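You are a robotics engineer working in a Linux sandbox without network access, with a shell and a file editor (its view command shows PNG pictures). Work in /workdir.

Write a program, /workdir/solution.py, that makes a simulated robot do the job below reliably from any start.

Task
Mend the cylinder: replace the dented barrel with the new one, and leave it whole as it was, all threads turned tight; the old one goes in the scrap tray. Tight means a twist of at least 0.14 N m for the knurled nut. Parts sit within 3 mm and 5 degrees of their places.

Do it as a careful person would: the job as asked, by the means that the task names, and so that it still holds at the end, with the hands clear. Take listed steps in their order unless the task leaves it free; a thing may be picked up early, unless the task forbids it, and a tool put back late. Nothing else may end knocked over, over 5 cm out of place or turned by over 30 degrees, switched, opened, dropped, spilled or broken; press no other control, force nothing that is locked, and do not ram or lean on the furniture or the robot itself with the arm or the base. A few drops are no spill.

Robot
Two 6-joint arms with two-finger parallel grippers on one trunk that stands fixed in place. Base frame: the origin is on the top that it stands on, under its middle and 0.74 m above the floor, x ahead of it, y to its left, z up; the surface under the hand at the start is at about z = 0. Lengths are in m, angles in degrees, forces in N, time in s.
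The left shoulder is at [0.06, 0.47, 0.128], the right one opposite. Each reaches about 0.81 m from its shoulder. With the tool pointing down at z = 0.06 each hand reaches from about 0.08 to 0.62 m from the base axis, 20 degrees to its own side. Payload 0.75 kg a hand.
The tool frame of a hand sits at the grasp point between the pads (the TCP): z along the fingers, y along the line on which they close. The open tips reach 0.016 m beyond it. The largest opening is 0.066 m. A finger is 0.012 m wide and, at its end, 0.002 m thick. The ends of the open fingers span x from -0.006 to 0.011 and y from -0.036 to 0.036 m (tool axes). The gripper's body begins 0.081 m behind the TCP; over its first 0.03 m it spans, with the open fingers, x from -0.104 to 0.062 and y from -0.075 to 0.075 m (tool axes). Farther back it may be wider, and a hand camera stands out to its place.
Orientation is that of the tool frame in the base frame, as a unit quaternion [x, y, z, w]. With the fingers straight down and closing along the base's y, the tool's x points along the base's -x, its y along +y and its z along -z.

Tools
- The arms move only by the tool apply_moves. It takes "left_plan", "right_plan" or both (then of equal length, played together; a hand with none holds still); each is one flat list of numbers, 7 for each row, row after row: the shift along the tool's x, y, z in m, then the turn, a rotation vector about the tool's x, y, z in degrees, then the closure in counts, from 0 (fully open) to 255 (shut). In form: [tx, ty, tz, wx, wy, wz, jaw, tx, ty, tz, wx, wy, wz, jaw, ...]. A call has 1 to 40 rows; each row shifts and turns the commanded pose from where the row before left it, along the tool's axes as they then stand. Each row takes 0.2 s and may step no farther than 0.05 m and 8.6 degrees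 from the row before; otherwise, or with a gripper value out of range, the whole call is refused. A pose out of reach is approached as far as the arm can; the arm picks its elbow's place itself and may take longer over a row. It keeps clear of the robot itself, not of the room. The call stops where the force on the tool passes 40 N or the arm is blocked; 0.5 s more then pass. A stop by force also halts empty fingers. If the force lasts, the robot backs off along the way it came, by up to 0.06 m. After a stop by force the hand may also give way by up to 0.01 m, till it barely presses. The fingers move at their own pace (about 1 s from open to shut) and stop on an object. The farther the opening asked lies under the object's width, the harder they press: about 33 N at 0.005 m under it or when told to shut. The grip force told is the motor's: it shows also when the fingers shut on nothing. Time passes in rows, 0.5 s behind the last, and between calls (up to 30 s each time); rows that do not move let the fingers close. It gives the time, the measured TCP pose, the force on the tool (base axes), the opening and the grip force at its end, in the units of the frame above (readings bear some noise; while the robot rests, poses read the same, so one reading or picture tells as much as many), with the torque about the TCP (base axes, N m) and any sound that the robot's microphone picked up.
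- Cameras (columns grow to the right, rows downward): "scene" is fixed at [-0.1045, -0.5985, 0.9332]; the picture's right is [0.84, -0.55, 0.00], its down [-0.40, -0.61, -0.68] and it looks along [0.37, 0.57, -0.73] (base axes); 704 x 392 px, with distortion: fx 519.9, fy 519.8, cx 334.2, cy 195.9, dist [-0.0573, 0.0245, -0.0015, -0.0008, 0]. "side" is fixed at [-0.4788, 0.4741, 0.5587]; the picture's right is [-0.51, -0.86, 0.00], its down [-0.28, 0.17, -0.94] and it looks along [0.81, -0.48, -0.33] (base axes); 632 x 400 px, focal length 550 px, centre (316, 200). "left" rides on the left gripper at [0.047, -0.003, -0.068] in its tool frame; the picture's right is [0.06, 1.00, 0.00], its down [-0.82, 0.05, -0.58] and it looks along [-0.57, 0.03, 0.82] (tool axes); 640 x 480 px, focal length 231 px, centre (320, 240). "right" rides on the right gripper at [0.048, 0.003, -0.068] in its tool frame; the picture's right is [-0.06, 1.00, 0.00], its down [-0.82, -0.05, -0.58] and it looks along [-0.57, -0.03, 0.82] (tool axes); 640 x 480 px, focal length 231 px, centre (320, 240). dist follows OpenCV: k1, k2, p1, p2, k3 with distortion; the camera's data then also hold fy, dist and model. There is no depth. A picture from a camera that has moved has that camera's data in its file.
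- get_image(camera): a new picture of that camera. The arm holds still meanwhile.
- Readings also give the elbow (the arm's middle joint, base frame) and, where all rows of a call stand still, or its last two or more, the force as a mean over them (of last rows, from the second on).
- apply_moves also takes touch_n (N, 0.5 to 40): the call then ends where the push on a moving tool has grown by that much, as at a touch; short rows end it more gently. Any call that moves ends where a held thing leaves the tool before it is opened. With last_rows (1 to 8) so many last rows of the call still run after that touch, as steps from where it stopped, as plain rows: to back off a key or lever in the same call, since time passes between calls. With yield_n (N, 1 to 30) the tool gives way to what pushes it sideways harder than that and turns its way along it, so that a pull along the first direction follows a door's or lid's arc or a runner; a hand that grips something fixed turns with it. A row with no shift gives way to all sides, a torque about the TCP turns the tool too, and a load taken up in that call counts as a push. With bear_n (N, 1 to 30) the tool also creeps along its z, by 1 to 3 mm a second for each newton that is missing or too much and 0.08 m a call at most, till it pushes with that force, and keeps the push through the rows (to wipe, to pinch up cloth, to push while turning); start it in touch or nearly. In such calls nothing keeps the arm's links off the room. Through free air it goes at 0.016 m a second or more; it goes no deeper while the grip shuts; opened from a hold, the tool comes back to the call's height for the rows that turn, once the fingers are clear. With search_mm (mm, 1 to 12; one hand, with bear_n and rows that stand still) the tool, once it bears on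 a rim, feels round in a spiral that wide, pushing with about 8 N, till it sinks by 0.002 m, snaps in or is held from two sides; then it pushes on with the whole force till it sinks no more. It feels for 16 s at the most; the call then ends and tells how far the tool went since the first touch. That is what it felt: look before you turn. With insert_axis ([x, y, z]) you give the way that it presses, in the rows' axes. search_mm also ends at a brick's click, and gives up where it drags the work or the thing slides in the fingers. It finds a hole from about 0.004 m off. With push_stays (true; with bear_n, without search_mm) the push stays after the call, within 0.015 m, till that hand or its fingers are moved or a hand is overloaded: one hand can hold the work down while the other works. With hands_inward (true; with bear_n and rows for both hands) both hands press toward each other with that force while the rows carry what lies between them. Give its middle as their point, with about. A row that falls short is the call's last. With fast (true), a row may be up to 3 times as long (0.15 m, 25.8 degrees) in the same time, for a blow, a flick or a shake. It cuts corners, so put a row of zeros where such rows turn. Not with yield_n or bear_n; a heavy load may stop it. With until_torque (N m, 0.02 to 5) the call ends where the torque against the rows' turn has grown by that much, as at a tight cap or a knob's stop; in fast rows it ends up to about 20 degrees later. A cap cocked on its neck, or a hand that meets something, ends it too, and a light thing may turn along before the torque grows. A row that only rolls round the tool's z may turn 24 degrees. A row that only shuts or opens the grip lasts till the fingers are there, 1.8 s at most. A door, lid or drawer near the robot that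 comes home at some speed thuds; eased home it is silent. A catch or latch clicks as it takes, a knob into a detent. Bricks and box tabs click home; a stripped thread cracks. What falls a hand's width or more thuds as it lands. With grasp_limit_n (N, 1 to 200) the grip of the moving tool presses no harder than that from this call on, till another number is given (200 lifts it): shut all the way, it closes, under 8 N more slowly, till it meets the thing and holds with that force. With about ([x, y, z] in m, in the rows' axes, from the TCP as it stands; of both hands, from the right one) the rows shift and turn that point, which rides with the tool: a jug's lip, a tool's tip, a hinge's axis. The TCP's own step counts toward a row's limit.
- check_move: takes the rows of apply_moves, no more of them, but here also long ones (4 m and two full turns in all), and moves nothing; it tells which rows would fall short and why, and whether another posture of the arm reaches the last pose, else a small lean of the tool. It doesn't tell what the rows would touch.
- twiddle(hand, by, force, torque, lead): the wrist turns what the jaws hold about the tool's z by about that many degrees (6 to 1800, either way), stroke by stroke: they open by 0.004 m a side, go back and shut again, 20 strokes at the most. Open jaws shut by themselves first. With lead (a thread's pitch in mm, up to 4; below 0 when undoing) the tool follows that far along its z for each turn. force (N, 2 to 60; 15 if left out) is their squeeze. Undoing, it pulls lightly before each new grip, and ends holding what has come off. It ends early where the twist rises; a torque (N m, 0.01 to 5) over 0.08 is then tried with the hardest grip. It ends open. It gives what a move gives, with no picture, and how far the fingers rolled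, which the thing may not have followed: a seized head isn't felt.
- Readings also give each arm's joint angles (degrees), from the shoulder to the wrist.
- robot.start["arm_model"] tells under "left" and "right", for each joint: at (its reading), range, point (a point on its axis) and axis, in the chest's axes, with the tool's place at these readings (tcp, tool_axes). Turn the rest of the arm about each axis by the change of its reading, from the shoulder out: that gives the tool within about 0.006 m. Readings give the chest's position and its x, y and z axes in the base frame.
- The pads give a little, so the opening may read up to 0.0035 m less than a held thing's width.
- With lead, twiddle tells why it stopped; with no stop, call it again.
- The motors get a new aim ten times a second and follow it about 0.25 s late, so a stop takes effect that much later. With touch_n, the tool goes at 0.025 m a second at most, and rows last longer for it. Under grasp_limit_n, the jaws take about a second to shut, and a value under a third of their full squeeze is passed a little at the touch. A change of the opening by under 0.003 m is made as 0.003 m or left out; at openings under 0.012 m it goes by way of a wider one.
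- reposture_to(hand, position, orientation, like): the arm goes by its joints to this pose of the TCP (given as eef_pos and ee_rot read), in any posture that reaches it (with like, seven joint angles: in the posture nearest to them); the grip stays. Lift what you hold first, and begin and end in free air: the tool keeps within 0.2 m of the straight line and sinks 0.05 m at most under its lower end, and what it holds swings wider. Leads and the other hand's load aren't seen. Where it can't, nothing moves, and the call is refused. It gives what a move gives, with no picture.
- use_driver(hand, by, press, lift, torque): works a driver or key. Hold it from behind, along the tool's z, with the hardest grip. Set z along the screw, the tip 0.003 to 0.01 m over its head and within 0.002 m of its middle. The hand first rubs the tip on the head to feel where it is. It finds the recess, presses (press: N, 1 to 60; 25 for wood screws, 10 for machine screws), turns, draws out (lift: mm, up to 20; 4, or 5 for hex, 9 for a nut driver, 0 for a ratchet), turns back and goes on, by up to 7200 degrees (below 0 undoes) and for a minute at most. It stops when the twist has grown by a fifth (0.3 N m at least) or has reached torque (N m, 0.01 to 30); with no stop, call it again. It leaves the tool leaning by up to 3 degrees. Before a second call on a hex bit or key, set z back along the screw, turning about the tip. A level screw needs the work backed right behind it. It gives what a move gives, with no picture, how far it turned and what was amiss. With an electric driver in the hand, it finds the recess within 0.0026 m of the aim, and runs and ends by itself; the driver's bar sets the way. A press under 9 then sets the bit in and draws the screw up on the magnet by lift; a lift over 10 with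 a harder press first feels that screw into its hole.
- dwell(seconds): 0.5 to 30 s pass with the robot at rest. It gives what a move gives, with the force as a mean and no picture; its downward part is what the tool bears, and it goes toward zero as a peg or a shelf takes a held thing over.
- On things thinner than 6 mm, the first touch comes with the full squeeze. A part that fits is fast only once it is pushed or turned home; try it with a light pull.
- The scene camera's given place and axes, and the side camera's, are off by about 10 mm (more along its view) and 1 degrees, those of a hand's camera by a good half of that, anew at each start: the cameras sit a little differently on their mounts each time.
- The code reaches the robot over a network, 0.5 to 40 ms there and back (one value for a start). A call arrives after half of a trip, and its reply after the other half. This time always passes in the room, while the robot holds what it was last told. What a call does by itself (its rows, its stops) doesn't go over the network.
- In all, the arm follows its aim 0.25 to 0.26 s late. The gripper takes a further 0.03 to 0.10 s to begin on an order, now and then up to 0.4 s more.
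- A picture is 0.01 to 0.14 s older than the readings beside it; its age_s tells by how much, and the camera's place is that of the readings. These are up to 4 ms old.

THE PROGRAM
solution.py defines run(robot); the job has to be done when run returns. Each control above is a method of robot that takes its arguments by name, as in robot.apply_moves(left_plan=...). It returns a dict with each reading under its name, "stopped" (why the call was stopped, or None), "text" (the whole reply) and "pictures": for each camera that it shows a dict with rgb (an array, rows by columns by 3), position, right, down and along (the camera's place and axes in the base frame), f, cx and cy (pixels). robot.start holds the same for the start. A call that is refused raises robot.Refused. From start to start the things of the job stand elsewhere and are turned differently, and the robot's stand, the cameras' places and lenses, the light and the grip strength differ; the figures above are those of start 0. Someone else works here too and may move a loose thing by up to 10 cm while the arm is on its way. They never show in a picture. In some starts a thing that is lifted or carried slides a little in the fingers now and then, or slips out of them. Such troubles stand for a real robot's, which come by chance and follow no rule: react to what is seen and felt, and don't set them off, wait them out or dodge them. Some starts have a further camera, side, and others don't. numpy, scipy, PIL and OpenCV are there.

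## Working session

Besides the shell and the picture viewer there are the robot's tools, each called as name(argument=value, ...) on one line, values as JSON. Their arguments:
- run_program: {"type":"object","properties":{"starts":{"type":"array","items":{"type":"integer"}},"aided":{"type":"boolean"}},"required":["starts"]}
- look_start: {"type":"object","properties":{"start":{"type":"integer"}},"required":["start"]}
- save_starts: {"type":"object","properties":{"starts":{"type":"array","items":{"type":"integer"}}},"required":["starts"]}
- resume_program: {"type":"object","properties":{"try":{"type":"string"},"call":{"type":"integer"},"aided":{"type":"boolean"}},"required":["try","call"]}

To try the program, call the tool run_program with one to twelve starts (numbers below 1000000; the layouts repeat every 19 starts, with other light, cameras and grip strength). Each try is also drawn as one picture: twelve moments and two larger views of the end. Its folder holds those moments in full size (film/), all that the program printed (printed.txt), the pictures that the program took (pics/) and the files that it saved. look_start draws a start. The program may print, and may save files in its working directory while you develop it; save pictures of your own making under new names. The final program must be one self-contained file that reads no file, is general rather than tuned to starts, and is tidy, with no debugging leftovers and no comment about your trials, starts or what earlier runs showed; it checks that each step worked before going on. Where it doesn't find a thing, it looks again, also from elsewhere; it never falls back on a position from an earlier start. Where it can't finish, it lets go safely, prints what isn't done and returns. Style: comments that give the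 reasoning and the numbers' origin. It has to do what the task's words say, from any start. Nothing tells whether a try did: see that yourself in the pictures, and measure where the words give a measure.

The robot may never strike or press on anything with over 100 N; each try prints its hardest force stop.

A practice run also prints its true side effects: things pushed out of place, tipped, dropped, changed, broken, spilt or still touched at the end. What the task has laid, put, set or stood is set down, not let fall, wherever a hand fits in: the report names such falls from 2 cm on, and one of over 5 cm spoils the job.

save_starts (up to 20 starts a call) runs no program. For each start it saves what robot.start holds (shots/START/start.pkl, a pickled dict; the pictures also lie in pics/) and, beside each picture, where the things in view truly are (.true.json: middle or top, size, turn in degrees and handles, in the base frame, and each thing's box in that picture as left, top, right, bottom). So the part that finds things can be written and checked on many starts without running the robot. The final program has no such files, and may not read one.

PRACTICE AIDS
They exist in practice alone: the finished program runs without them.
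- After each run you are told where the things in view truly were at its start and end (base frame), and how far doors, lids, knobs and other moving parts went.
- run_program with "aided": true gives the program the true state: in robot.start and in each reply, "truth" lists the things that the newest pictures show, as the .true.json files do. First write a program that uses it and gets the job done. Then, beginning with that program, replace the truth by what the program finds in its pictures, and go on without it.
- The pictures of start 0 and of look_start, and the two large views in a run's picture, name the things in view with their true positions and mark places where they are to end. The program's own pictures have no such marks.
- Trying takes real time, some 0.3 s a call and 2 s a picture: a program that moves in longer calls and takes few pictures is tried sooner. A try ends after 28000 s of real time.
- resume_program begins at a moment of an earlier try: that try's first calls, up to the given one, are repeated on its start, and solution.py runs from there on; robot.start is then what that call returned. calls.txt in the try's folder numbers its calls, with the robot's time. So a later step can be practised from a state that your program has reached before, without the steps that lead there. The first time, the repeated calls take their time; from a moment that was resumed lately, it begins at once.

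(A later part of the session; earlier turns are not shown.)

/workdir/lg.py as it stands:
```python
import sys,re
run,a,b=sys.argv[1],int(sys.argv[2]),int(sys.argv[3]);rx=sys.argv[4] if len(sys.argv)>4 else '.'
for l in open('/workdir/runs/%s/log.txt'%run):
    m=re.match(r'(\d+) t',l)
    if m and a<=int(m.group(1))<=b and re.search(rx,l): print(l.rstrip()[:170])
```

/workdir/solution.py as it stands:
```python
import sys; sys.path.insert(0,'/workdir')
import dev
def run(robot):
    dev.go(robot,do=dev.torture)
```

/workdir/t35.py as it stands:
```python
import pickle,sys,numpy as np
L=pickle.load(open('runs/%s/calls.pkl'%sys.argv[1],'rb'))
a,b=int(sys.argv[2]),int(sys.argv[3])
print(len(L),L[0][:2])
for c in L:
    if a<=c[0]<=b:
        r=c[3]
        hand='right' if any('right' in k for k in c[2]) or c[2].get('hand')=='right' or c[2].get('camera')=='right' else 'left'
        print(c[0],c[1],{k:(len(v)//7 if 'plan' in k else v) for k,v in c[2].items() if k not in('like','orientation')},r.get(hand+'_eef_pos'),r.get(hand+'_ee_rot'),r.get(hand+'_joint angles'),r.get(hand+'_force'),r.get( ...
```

```bash
cd /workdir && cp final_045.py solution.py && ls && wc -l src/*.py
```

```text
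__pycache__
an1.py
an2.py
an3.py
an4.py
an5.py
an6.py
an7.py
an8.py
ba.pkl
ba.py
boot.py
build.py
cal0.py
cal1.pkl
cal1.py
cal2.pkl
cal2.py
cal3.py
cal4.py
core.py
dev.py
dev0.py
dh.py
dv.py
e1.py
e10.py
e11.py
e12.py
e13.py
e14.py
e15.py
e16.py
e2.py
e3.py
ed.py
ex1.py
ex2.py
fake.py
fakeall.py
final.py
final_044.py
final_045.py
kin0.py
lay.py
lg.py
lk.py
m1.py
m2.py
mkcp.py
mont.py
ov.py
pics
pics.py
replay.py
runs
sh.sh
shots
slides.py
solution.py
src
src_021
src_025
src_026
src_027
src_031
src_036
src_040
src_044
src_045
src_051
src_old1
src_old2
start0
summ.py
summ2.py
t1.py
t10.py
t11.py
t12.py
t13.py
t14.py
t15.py
t16.py
t17.py
t18.py
t19.py
t2.py
t20.py
t21.py
t22.py
t23.py
t24.py
t25.py
t26.py
t27.py
t28.py
t29.py
t3.py
t30.py
t31.py
t32.py
t33.py
t34.py
t35.py
t36.py
t37.py
t38.py
t39.py
t4.py
t40.py
t41.py
t42.py
t43.py
t44.py
t45.py
t46.py
t47.py
t48.py
t49.py
t5.py
t6.py
t7.py
t8.py
t9.py
v
    92 src/p0_head.py
   267 src/p1_edges.py
    49 src/p2_shapes.py
   408 src/p3_hand.py
   129 src/p4_bench.py
   335 src/p5_things.py
   264 src/p6_plan.py
   520 src/p7_job.py
  2064 total
```

```bash
cd /workdir && python3 lg.py 052_start401 190 240 | head -80; python3 t35.py 052_start401 210 222
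```

```text
190 t385     stroke -168 -0.08 gap 0.0208
197 t394   felt 0.1 3 off [ 0.2 -0.1 -0.1]
199 t395    hold 0.96 [0.3 -0.0 0.9|0.1 0.5 -0.0] 0.0205
199 t395    locate left True 0.90 [-0.3 -0.0 0.3|0.1 0.1 0.0]
199 t395  taken 0.0205 32.6
199 t395  PUT nut 3 to one side
202 t402    hold 1.00 [-0.0 0.0 -0.0|0.1 -0.2 -0.0] 0.0205
202 t402    tray blue True [0.3 0.4 0.0|0.0 0.0 0.2]
204 t405    hold 1.00 [0.1 0.0 -0.1|0.0 -0.1 -0.0] 0.0205
204 t405    tray blue True [-0.3 0.0 0.0|0.0 0.0 0.1]
212 t413   felt 1.4 8 off [0.  0.3 1.6]
215 t416    confirm nut 3 True 0.95 [0.1 0.1 0.0|-0.0 -0.0 0.0] False (0.209 0.382 0.0041 66)
215 t416 STEP 0 nut 4 to one side
215 t416  TAKE nut 4 left turn 291 tilt 0  (0.257 0.010 0.1600 3)
218 t424 SAY stopped in row 22 (left hand): the force on the tool passed its limit at 40 N (the readings are from after the stop); the commanded pose is now the measured 
218 t424  RECOVER 0.0326
220 t426  SURVEY
223 t430    locate left True 0.90 [-0.1 -0.7 -0.3|0.1 -0.1 -0.1]
225 t437    locate left True 0.87 [0.2 0.0 0.3|0.3 0.0 -0.0]
227 t444    locate left True 0.90 [-0.2 0.1 -0.9|0.0 0.0 -0.0]
229 t448    locate left True 0.85 [0.0 -0.2 -0.4|0.1 0.1 0.0]
231 t451    locate left True 0.91 [0.5 -0.1 -0.1|0.2 -0.1 0.0]
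231 t451  surveyed ['(0.249 -0.205 0.0000 83)', '(0.234 0.351 0.0000 -87)'] (0.233 0.032 0.0000 3) (0.003 -0.005 0.0000 2)
231 t451   search nut 4  0.87 (0.258 0.010 0.1594 3) best raw 0.87
234 t458    locate left True 0.93 [0.0 -0.2 -0.5|0.1 -0.1 -0.0]
234 t458   search nut 4 near 0.85 (0.257 0.010 0.1609 3) best raw 0.85
234 t458  TAKE nut 4 left turn 312 tilt 0  (0.257 0.010 0.1609 3)
238 t463    locate left True 0.95 [-0.1 -0.1 0.0|0.0 -0.0 -0.0]
238 t463    confirm nut 4 True 0.87 [0.0 0.0 -0.2|0.0 0.0 0.0] True rise 0.7
1024 (1, 'get_image')
210 apply_moves {'left_plan': 2} [0.2289, 0.3743, 0.0253] [0.068, 0.998, 0.002, 0.01] [30.3, -15.9, 0.0, 149.8, -1.0, 45.4, 23.1] [0.5, -1.0, 3.2] None
211 apply_moves {'left_plan': 2} [0.2292, 0.3738, 0.0251] [0.067, 0.998, 0.002, 0.011] [30.4, -15.9, 0.0, 149.8, -1.1, 45.1, 23.3] [-2.5, 4.7, 18.3] None
212 apply_moves {'left_plan': 2} [0.2293, 0.3738, 0.0252] [0.067, 0.998, 0.002, 0.012] [30.4, -15.9, 0.0, 149.8, -1.1, 45.2, 23.4] [-0.8, 1.0, 6.1] None
213 apply_moves {'left_plan': 2} [0.2294, 0.3738, 0.0256] [0.067, 0.998, 0.002, 0.011] [30.4, -15.9, 0.0, 149.8, -1.1, 45.2, 23.4] [0.2, 0.1, -0.7] None
214 apply_moves {'left_plan': 5} [0.2314, 0.373, 0.053] [0.065, 0.998, 0.0, 0.016] [30.4, -20.8, 0.0, 147.0, -1.0, 52.3, 23.5] [0.4, -1.9, -4.8] None
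215 get_image {'camera': 'left'} None None None None None
216 apply_moves {'left_plan': 7} [0.2285, 0.3745, 0.2016] [0.06, 0.998, 0.002, 0.017] [30.6, -32.7, 0.0, 124.9, -1.0, 86.2, 23.6] [2.2, 0.0, -4.0] None
217 apply_moves {'left_plan': 22} [0.2599, 0.0075, 0.1816] [0.555, 0.832, 0.019, -0.021] [66.9, 34.1, 0.0, 48.7, -0.6, 100.5, -0.7] [2.8, -9.3, 2.3] stopped in row 22 (left hand): the force on the tool passed its limit at 40 N (the readings are from after the stop); the commanded pose is now the measured one
218 reposture_to {'hand': 'left', 'position': [0.26520261915651366, 0.006096361336267259, 0.18287619533637542]} [0.2603, 0.006, 0.1807] [0.558, 0.829, 0.016, -0.019] [66.8, 34.2, 0.0, 48.7, -0.3, 100.1, -1.2] [-2.7, 0.5, 2.6] None
219 apply_moves {'left_plan': 2} [0.2602, 0.0058, 0.1799] [0.558, 0.829, 0.015, -0.02] [66.8, 34.3, 0.0, 48.7, -0.3, 100.0, -1.3] [-4.3, 5.4, 0.9] None
220 apply_moves {'left_plan': 4} [0.2608, 0.0024, 0.1847] [0.562, 0.827, 0.02, -0.031] [66.8, 36.9, 0.0, 43.1, 0.0, 104.2, -1.7] [-7.3, 10.4, -5.5] None
221 apply_moves {'left_plan': 2} [0.2615, 0.0004, 0.1929] [0.562, 0.826, 0.02, -0.038] [66.7, 39.4, 0.0, 37.2, 0.3, 108.4, -1.7] [-7.2, 10.8, -5.2] None
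222 apply_moves {'left_plan': 12} [0.2081, 0.0646, 0.3179] [-0.01, 1.0, -0.003, 0.01] [70.3, 19.7, 0.0, 45.1, -0.9, 114.4, 71.2] [0.9, -1.0, -2.3] None
```

```bash
cd /workdir && cat src/p3_hand.py
```

```text
# ---------------------------------------------------------------- one arm

OPEN, SHUT, WIDEST = 0, 255, 66 * MM
TIP = 16 * MM                                             # the fingertips lie this far beyond the TCP
FLIP = pose(axes=np.diag([-1.0, 1.0, -1.0]))              # fingers down, camera on the robot's side
SLACK = np.radians([0.13, 1.05, 0.42, 0.1, 0.27, 0.17])  # half the dead band that friction gives each joint
SAG = np.radians([0.5, 2.0, 1.2, 0.6, 0.8, 0.6])         # the most that gravity and chance shift those bands
LOCAL_ERROR = spread_of(0.7, 0.15)                        # what joint offsets leave unexplained
WAIST = math.radians(76.5)                                # check_move: at 77 degrees the arm meets the trunk


class Trouble(Exception):
    """A step did not work out."""


class Missing(Trouble):
    """A part does not show where it should."""

    def __init__(self, part, view):
        super().__init__(f"the {part.name} is not where it was")
        self.views = [view]


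MISHAPS = (Trouble, ValueError)   # a picture that shows too little can leave a fit without a solution


class Hand:
    """An arm with its camera. Poses are the hand's true ones, as far as the pictures have shown them.

    The motors' readings are off by a shifted base, an offset in each joint and a small rest that changes from
    place to place; a Kalman filter learns all three from pictures of the cylinder.
    """

    def __init__(self, robot, name):
        self.robot, self.name = robot, name
        start = robot.start
        model = start["arm_model"][name]
        chest = pose(start["chest position"], np.array(start["chest axes"]).T)
        self.live = [k for k, (low, high) in enumerate(model["range"]) if high > low]
        self.limits = np.radians(np.array(model["range"])[self.live])
        self.limits[0, 1] = WAIST
        self.rest = np.radians(np.array(model["at"])[self.live])
        self.axes = np.array(model["axis"])[self.live] @ chest[:3, :3].T
        self.axes /= np.linalg.norm(self.axes, axis=1, keepdims=True)
        self.pivots = move(chest, np.array(model["point"])[self.live])
        self.rest_pose = chest @ pose(model["tcp"], Rotation.from_matrix(np.array(model["tool_axes"]).T).as_matrix())
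        self.arm_length = norm(self.pivots[2] - self.pivots[1]) + norm(self.pivots[4] - self.pivots[2])
        self.hand_length = norm(self.rest_pose[:3, 3] - self.pivots[4])
        self.side = np.sign(self.pivots[1, 1])
        self.sense = np.sign(self.axes[5] @ self.rest_pose[:3, 2])
        self.given_mount = inv(self.rest_pose) @ Picture(start["pictures"][name]).given
        self.mount = self.wood = self.softness = None
        self.part = self.hold = self.grasp = None            # what it holds, that part's pose in it, and how it took it
        self.sees_hold = False                               # whether the last picture bore that pose out
        self.axis = -UP                                      # the way that the fingers point while they turn a nut
        self.errors = np.zeros(18)
        self.doubt = linalg.block_diag(spread_of([25, 25, 6], [0.3, 0.3, 3]), np.eye(6) * math.radians(2.5) ** 2, LOCAL_ERROR)
        self.q, self.jaw, self.reply = self.rest.copy(), OPEN, start
        self.gap = start[name + "_finger_gap"]
        self.aim, self.middle = self.rest.copy(), np.zeros(6)

    # -- kinematics

    def forward(self, q):
        """The pose that the motors would read, and its Jacobian."""
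        T, J = np.eye(4), np.zeros((6, 6))
        for k in range(6):
            J[:3, k], J[3:, k] = move(T, self.pivots[k]), T[:3, :3] @ self.axes[k]
            R = rot(self.axes[k] * (q[k] - self.rest[k]))
            T = T @ pose(self.pivots[k] - R @ self.pivots[k], R)
        T = T @ self.rest_pose
        J[:3] = np.cross(J[3:].T, T[:3, 3] - J[:3].T).T
        return T, J

    def inverse(self, T, q, limits):
        """Joint angles near q for a pose, and by how much they miss it (m; a degree counts as 0.5 mm)."""
        q, weight = q.copy(), np.array([1, 1, 1, 0.03, 0.03, 0.03])
        for _ in range(40):
            F, J = self.forward(q)
            miss = weight * np.r_[T[:3, 3] - F[:3, 3], rotvec(T[:3, :3] @ F[:3, :3].T)]
            J = J * weight[:, None]
            # A joint that is at its end and would go farther is left out.
            for _ in range(2):
                step = np.linalg.solve(J.T @ J + 1e-7 * np.eye(6), J.T @ miss)
                J[:, np.where(step > 0, q >= limits[:, 1], q <= limits[:, 0])] = 0
            q = np.clip(q + step * min(1.0, 0.4 / max(abs(step).max(), 1e-9)), *limits.T)
            if abs(step).max() < 1e-5:
                break
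        return q, norm(miss)

    def tool_at(self, q, errors):
        return twist(errors[:6]) @ self.forward(q + errors[6:12])[0] @ twist(errors[12:])

    @property
    def tool(self):
        return self.tool_at(self.q, self.errors)

    @property
    def base(self):
        """The robot's base frame on the map."""
        return shift(*self.errors[:2]) @ spin(math.degrees(self.errors[5]))

    @property
    def shoulder(self):
        return move(self.base, self.pivots[1])

    @property
    def camera(self):
        return self.tool @ self.mount

    @property
    def held(self):
        return self.tool @ self.hold

    def joints_for(self, T, near):
        e = self.errors
        q, miss = self.inverse(inv(twist(e[:6])) @ T @ inv(twist(e[12:])), near + e[6:12], self.limits + e[6:12, None])
        return q - e[6:12], miss

    def waist_for(self, wrists):
        """What the first joint reads with the wrist at these places, taken from the shoulder."""
        x, y = np.moveaxis(wrists[..., :2] @ self.base[:2, :2], -1, 0)
        return np.arctan2(-self.side * y, x) - self.errors[6]

    def slope(self):
        """How the tool's pose, in its own axes, changes with each of the 18 errors."""
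        back = inv(self.tool)
        return np.array([untwist(back @ self.tool_at(self.q, self.errors + d)) for d in 1e-5 * np.eye(18)]).T / 1e-5

    # -- readings

    def read(self, reply):
        """Take the joint angles from a reply, refined by its TCP position, which has more digits."""
        self.reply, self.gap = reply, reply[self.name + "_finger_gap"]
        q = np.radians(np.array(reply[self.name + "_joint angles"])[self.live])
        F, J = self.forward(q)
        turn = Rotation.from_quat(reply[self.name + "_ee_rot"]).as_matrix()
        weight = 1 / np.array([0.12 * MM] * 3 + [0.0008] * 3)
        miss = np.r_[reply[self.name + "_eef_pos"] - F[:3, 3], rotvec(turn @ F[:3, :3].T)]
        q = q + np.linalg.lstsq(np.r_[J * weight[:, None], np.eye(6) / 0.0007], np.r_[miss * weight, np.zeros(6)], rcond=None)[0]
        # The local error fades with the way travelled (over about 0.1 m), and every move adds a little doubt about it.
        keep = math.exp(-norm((q - self.q) * [4, 4, 4, 2, 2, 0.7]))
        fade = np.r_[np.ones(12), np.full(6, keep)]
        self.errors, self.doubt = self.errors * fade, self.doubt * np.outer(fade, fade)
        self.doubt[12:, 12:] += (1.03 - keep ** 2) * LOCAL_ERROR
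        self.q = q

    def picture(self):
        """A new picture, in which the fingers are marked as hiding what lies behind them."""
        pic = Picture(self.robot.get_image(camera=self.name)["pictures"][self.name])
        if self.mount is None:
            self.mount, self.wood = self.find_mount(pic), wood_tint(pic)
            self.softness = self.find_softness(pic)
        pic.sharpen(self.softness)
        mask = np.zeros(pic.free.shape, np.uint8)
        for side in (-1, 1):
            outline = (FINGER_OUTLINE + [0, self.gap / 2, 0]) * [1, side, 1]
            cv2.fillPoly(mask, [np.rint(pic.project(move(inv(self.mount), outline))).astype(np.int32)], 1)
        pic.free = cv2.dilate(mask, np.ones((7, 7), np.uint8)) == 0
        return pic

    def find_mount(self, pic):
        """Where the camera truly sits on the hand, from the dark outline of the open fingers."""
        fingers, back = finger_shape(self.gap), inv(self.given_mount)
        points, ways = fingers.points[::2], fingers.ways[::2]
        flesh = np.outer(np.sign(points[:, 1]), [0, self.gap / 2 + 8 * MM, 0]) + [4 * MM, 0, -5 * MM]
        pixels, inward = in_picture(pic, self.given_mount, points, ways)
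        inward *= np.sign((inward * (pic.project(move(back, flesh)) - pixels)).sum(1, keepdims=True))
        grey = cv2.GaussianBlur(np.log(pic.image.mean(2) + 20), (0, 0), 1.5)
        best = np.zeros(3)
        for span, step in ((18, 2), (2.8, 0.7)):
            axis = np.arange(-span, span + 1e-9, step) * MM
            grid = best + np.stack(np.meshgrid(axis, axis, axis), -1).reshape(-1, 3)
            pixels = pic.project(move(back, points - grid[:, None]))
            dark, light = [ndimage.map_coordinates(grey, np.moveaxis(pixels + d * inward, -1, 0)[::-1], order=0, mode="nearest")
                           for d in (2.5 * step, -2.5 * step)]
            best = grid[np.clip(light - dark, -0.5, 0.5).sum(1).argmax()]
        camera = pose(best) @ self.given_mount
        M, _ = fit_pose(lambda M: (move(M, fingers.points), fingers.ways @ M[:3, :3].T), pic, camera, camera,
                        spread_of(4, 1), [4, 3, 3, 2, 2, 1.5, 1, 1, 0.8, 0.8])
        if support(pic, camera, [(fingers, M)])[0] < 0.6:
            raise Trouble(f"the {self.name} camera does not show the fingers clearly")
        return inv(M) @ camera

    def find_softness(self, pic):
        """How much sharpening brings this camera's edges to the contrast of a crisp one's, which are 0.75 pixels wide."""
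        fingers = finger_shape(self.gap)
        slopes = pic.contrast(*in_picture(pic, self.mount, fingers.points, fingers.ways), 5)[1]
        width = np.median(0.5 * slopes.sum(1) / slopes.max(1)) / math.sqrt(2 * math.pi)
        return float(np.clip(3 * (width - 0.75), 0, 2))

    def locate(self, pic, things, hiding=()):
        """Correct the hand's pose from a picture of things that stand fixed. Returns whether they were recognised."""
        tool, camera, slope = self.tool, self.camera, self.slope()
        dice, best = np.random.default_rng(0), (0.0, None)
        for attempt in range(6):
            wide = slope @ self.doubt @ slope.T + (spread_of(1.5, 0.4) if attempt else spread_of(0.2, 0.05))
            guess = tool @ twist(dice.multivariate_normal(np.zeros(6), wide) * (attempt > 1)) @ inv(tool)
            points, ways = visible_edges(pic, camera, moved(guess, things), hiding)
            if len(points) < 80:
                continue
            # Three standard deviations of the picture's shift, for things 0.15 m away.
            reach = 3 * pic.f * math.sqrt(np.trace(wide[3:, 3:]) / 3 + np.trace(wide[:3, :3]) / 3 / 0.15 ** 2)
            if reach > 5:
                guess = best_shift(pic, camera, points, ways, min(round(reach), 40)) @ guess
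            M, _ = fit_pose(lambda M: visible_edges(pic, camera, moved(M @ guess, things), hiding), pic, camera, tool,
                            4 * wide, [3, 3, 2, 2, 1.5, 1.5, 1, 1] if reach > 5 else [2, 1.5, 1.5, 1, 1])
            best = max(best, (support(pic, camera, moved(M @ guess, things), hiding)[0], M @ guess), key=first)
            if best[0] > 0.75:
                break
        self.score = best[0]  #dev
        if best[0] > 0.66:
            self.correct(pic, things, hiding, best[1])
        return best[0] > 0.66

    def correct(self, pic, things, hiding, motion):
        """The filter's update, for things that appear moved by about `motion` from their true places."""
        tool, camera, slope, before = self.tool, self.camera, self.slope(), self.errors
        M, noise = fit_pose(lambda M: visible_edges(pic, camera, moved(M @ motion, things), hiding), pic, camera, tool,
                            spread_of(10, 3), [1, 0.8, 0.8])
        seen = inv(M @ motion) @ tool
        gain = self.doubt @ slope.T @ np.linalg.inv(slope @ self.doubt @ slope.T + noise + spread_of(0.05, 0.02))
        # Large corrections are not linear, so the update is repeated about its own result.
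        for _ in range(3):
            self.errors = before + gain @ (untwist(inv(self.tool) @ seen) + slope @ (self.errors - before))
        self.doubt = self.doubt - gain @ slope @ self.doubt
        self.doubt = (self.doubt + self.doubt.T) / 2

    # -- moving

    def anchor(self):
        """Rows count from a commanded pose that is never told. This sets it outright, to where the arm rests."""
        self.aim = np.clip(self.q + self.middle, *self.limits.T)
        T, like = self.forward(self.aim)[0], np.zeros(7)
        like[self.live] = np.degrees(self.aim)
        try:
            self.read(self.robot.reposture_to(hand=self.name, position=T[:3, 3].tolist(), like=like.tolist(),
                                              orientation=Rotation.from_matrix(T[:3, :3]).as_quat().tolist()))
        except self.robot.Refused as refusal:
            raise Trouble(f"the {self.name} arm is stuck: {refusal}") from refusal

    def call(self, rows, aim, **options):
        """Play rows that end at this aim. Returns whether a rise in torque ended them; any other stop is trouble."""
        try:
            reply = self.robot.apply_moves(**{self.name + "_plan": [float(x) for row in rows for x in row]}, **options)
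        except self.robot.Refused as refusal:
            raise Trouble(f"a move was refused: {refusal}") from refusal
        self.read(reply)
        stopped = reply["stopped"]
        self.aim = self.q.copy() if stopped else aim
        if stopped and "torque grew" in stopped:
            return True
        if stopped or "out of reach" in reply["text"]:
            self.anchor()
            raise Trouble(stopped or f"the {self.name} arm fell short")
        return False

    def follow(self, path):
        """Go through these joint angles, one row each, leading every joint by its dead band.

        A joint that is to stay is aimed near the middle of its band, as it would creep at the edge.
        """
        aims, q, travel = [self.aim], self.q, np.zeros(6)
        lead = 0.3 * np.clip(self.aim - q - self.middle, -SLACK, SLACK)
        for goal in path:
            step = goal - q
            lead = np.where(abs(step) > 3e-4, np.sign(step) * SLACK, lead)
            travel = np.where(step * travel >= 0, travel + step, step)
            q, aim = goal, np.clip(goal + self.middle + lead, self.limits[:, 0] + 0.003, self.limits[:, 1] + 0.002)
            d = untwist(inv(self.forward(aims[-1])[0]) @ self.forward(aim)[0])
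            count = math.ceil(max(norm(d[:3]) / 0.04, norm(d[3:]) / math.radians(8), 1e-6))
            aims += list(np.linspace(aims[-1], aim, count + 1)[1:])
        for begin in range(0, len(aims) - 1, 39):
            part = aims[begin:begin + 40]
            poses = [self.forward(aim)[0] for aim in part]
            steps = [untwist(inv(a) @ b) for a, b in zip(poses, poses[1:])] + [np.zeros(6)]
            self.call([[*d[:3], *np.degrees(d[3:]), self.jaw] for d in steps], part[-1])
        # What a driven joint falls short by is partly chance and partly the band's middle, which moves with gravity.
        self.middle = self.middle + np.select([abs(travel) > 0.03, abs(travel) > 3e-4], [0.7, 0.35]) * (q - self.q)
        lag = self.aim - self.q
        self.middle = np.clip(np.clip(self.middle, lag - 1.1 * SLACK - 0.002, lag + 1.1 * SLACK + 0.002), -SAG, SAG)

    def line_to(self, T, step):
        """Poses along the straight line from here to T, where a turn about the fingers goes the way the wrist allows."""
        # Near half a turn of the wrist, the guess may lie at the wrong end of its range.
        for sign in (1, -1):
            last, miss = self.joints_for(T, self.guess_joints(T) * [1, 1, 1, 1, 1, sign])
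            if miss < 3 * MM:
                break
        else:
            raise Trouble(f"the {self.name} hand cannot reach {np.round(T[:3, 3], 3)}")
        here, turn = self.tool[:3, 3], abs(last - self.q)
        count = 1 + math.ceil(max(norm(T[:3, 3] - here) / step, (turn[0] + turn[5]) / math.radians(7), turn[3:5].sum() / math.radians(5), 1e-6))
        tools = np.array([self.tool_at(q, self.errors) for q in np.linspace(self.q, last, count)])
        tools[:, :3, 3] = np.linspace(here, T[:3, 3], count)
        return tools

    def guess_joints(self, T):
        """A first guess for the inverse kinematics: elbow up, waist towards T, wrist roll within its range."""
        q = np.radians([0, 5, 85, 0, 90, 0])
        for joint in (0, 5):
            F, J = self.forward(q)
            have, want = (F[:2, 3] - self.pivots[1, :2], T[:2, 3] - self.shoulder[:2]) if joint == 0 else (F[:2, 1], T[:2, 1])
            q[joint] = math.atan2(have[0] * want[1] - have[1] * want[0], have @ want) * np.sign(J[5, joint])
        return q

    def go_through(self, tools):
        path = [self.q]
        for T in tools:
            path.append(self.joints_for(T, path[-1])[0])
        self.follow(path[1:])

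    def go(self, T, step=0.025):
        self.go_through(self.line_to(T, step)[1:])

    def feel_to(self, T, stride, slope=UP):
        """Go up or down to T in short legs, and stop where something is in the way. Returns how far short that was.

        The arm is soft, so it falls short where it is blocked; in free air it does so by up to half a degree of the shoulder.
        Near the shoulder it is stiffer and the force tells sooner: friction changes that by under 10 N from leg to leg.
        """
        way = T[2, 3] - self.tool[2, 3]
        blocked = max(math.radians(0.7) * abs(self.forward(self.q)[1][2, 1]), 3.5 * MM)
        middle, pushes, pressing = self.middle, [], False

        def short():
            return (T[2, 3] - self.tool[2, 3]) * np.sign(way)

        for left in np.r_[np.linspace(abs(way), 0, 1 + math.ceil(abs(way) / stride))[1:], -1.5 * MM]:
            if left >= 0 or short() > 2 * MM:
                self.go(pose(-left * np.sign(way) * slope) @ T, 0.004)
                pushes.append(-np.sign(way) * self.reply[self.name + "_force"][2])
                pressing = pushes[-1] > min(pushes) + 10
                if short() - left > (1.2 * MM if pressing else blocked):
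                    break
                if short() - left < 1.2 * MM and not pressing:
                    middle = self.middle
        way_left = max(short(), 0.0)
        if pressing or way_left > 1.2 * MM:
            # Take the push off, or the arm would spring forward as the fingers open.
            self.middle = middle
            self.follow([self.q])
        return way_left

    def raised(self, T, height):
        """The pose from which the shoulder alone lowers the hand by this much, to T."""
        q = self.joints_for(T, self.q)[0]
        q[1] += height / self.forward(q)[1][2, 1]
        return self.tool_at(q, self.errors)

    def dip(self, depth):
        """Lower the hand by the shoulder alone. All other joints stick, so it keeps to its line within 0.2 mm or so."""
        self.follow([self.q - np.eye(6)[1] * depth / self.forward(self.q)[1][2, 1]])

    def settle(self, T, within=0.5 * MM, along=1.5 * MM, degrees=0.8, point=np.eye(4), tries=12):
        """Trim the pose till `point` (a pose in the hand) is where T would bring it. Returns whether it got there.

        Each move ends some tenths of a millimetre off by chance, and the more so the more the big joints take part.
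        """
        allowed = np.r_[within, within, along, np.radians([degrees, degrees, degrees])]
        for attempt in range(tries + 1):
            def miss(q):
                return untwist(inv(T @ point) @ self.tool_at(q, self.errors) @ point) / allowed

            now = miss(self.q)
            if max(norm(now[:2]), abs(now[2]), norm(now[3:5]), abs(now[5])) < 1:
                return True
            slope = np.array([miss(self.q + d) - now for d in 1e-5 * np.eye(6)]).T / 1e-5
            for joints in ([0, 4], [0, 3, 4, 5], [0, 2, 3, 4, 5], [0, 1, 2, 3, 4, 5]):
                step = np.zeros(6)
                step[joints] = -np.linalg.lstsq(slope[:, joints], now, rcond=None)[0]
                if abs(now + slope @ step).max() < 0.6:
                    break
            if attempt < tries:
                self.follow([np.clip(self.q + step * min(1.0, 0.02 / abs(step).max()), *self.limits.T)])
        return False

    @property
    def grips(self):
        """The pads give, so the opening reads up to 3.5 mm short."""
        return self.jaw == SHUT and max(self.grasp.width - 4 * MM, 0.5 * MM) < self.gap < self.grasp.width + 2.5 * MM

    @property
    def ajar(self):
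        """The jaw's value that frees the part: 243 counts span the full opening."""
        return OPEN if self.grasp is None else float(243 * (1 - self.grasp.opening / WIDEST))

    def set_jaw(self, jaw):
        self.jaw = jaw
        self.call([[0] * 6 + [jaw]] * 2, self.aim)

    @property
    def roll(self):
        """The last joint's aim in degrees; it grows clockwise as seen from behind the hand, as when doing up a nut."""
        return self.sense * math.degrees(self.aim[5])

    def roll_to(self, roll, jaw, step=23.9, **options):
        """Set the fingers, then turn the last joint alone. Returns whether a rise in torque ended that."""
        turn = roll - self.roll
        count = max(1, min(37, math.ceil(abs(turn) / step)))
        rows = [[0] * 6 + [jaw]] * (jaw != self.jaw) + [[0] * 5 + [turn / count, jaw]] * count + [[0] * 6 + [jaw]] * 2
        self.jaw = jaw
        return self.call(rows, np.r_[self.aim[:5], self.sense * math.radians(roll)], **options)

    @property
    def torque(self):
        """The torque that the hand puts on what it holds, about the fingers' axis; positive when doing up."""
        return -float(self.forward(self.q)[0][:3, 2] @ self.reply[self.name + "_moment"])
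```

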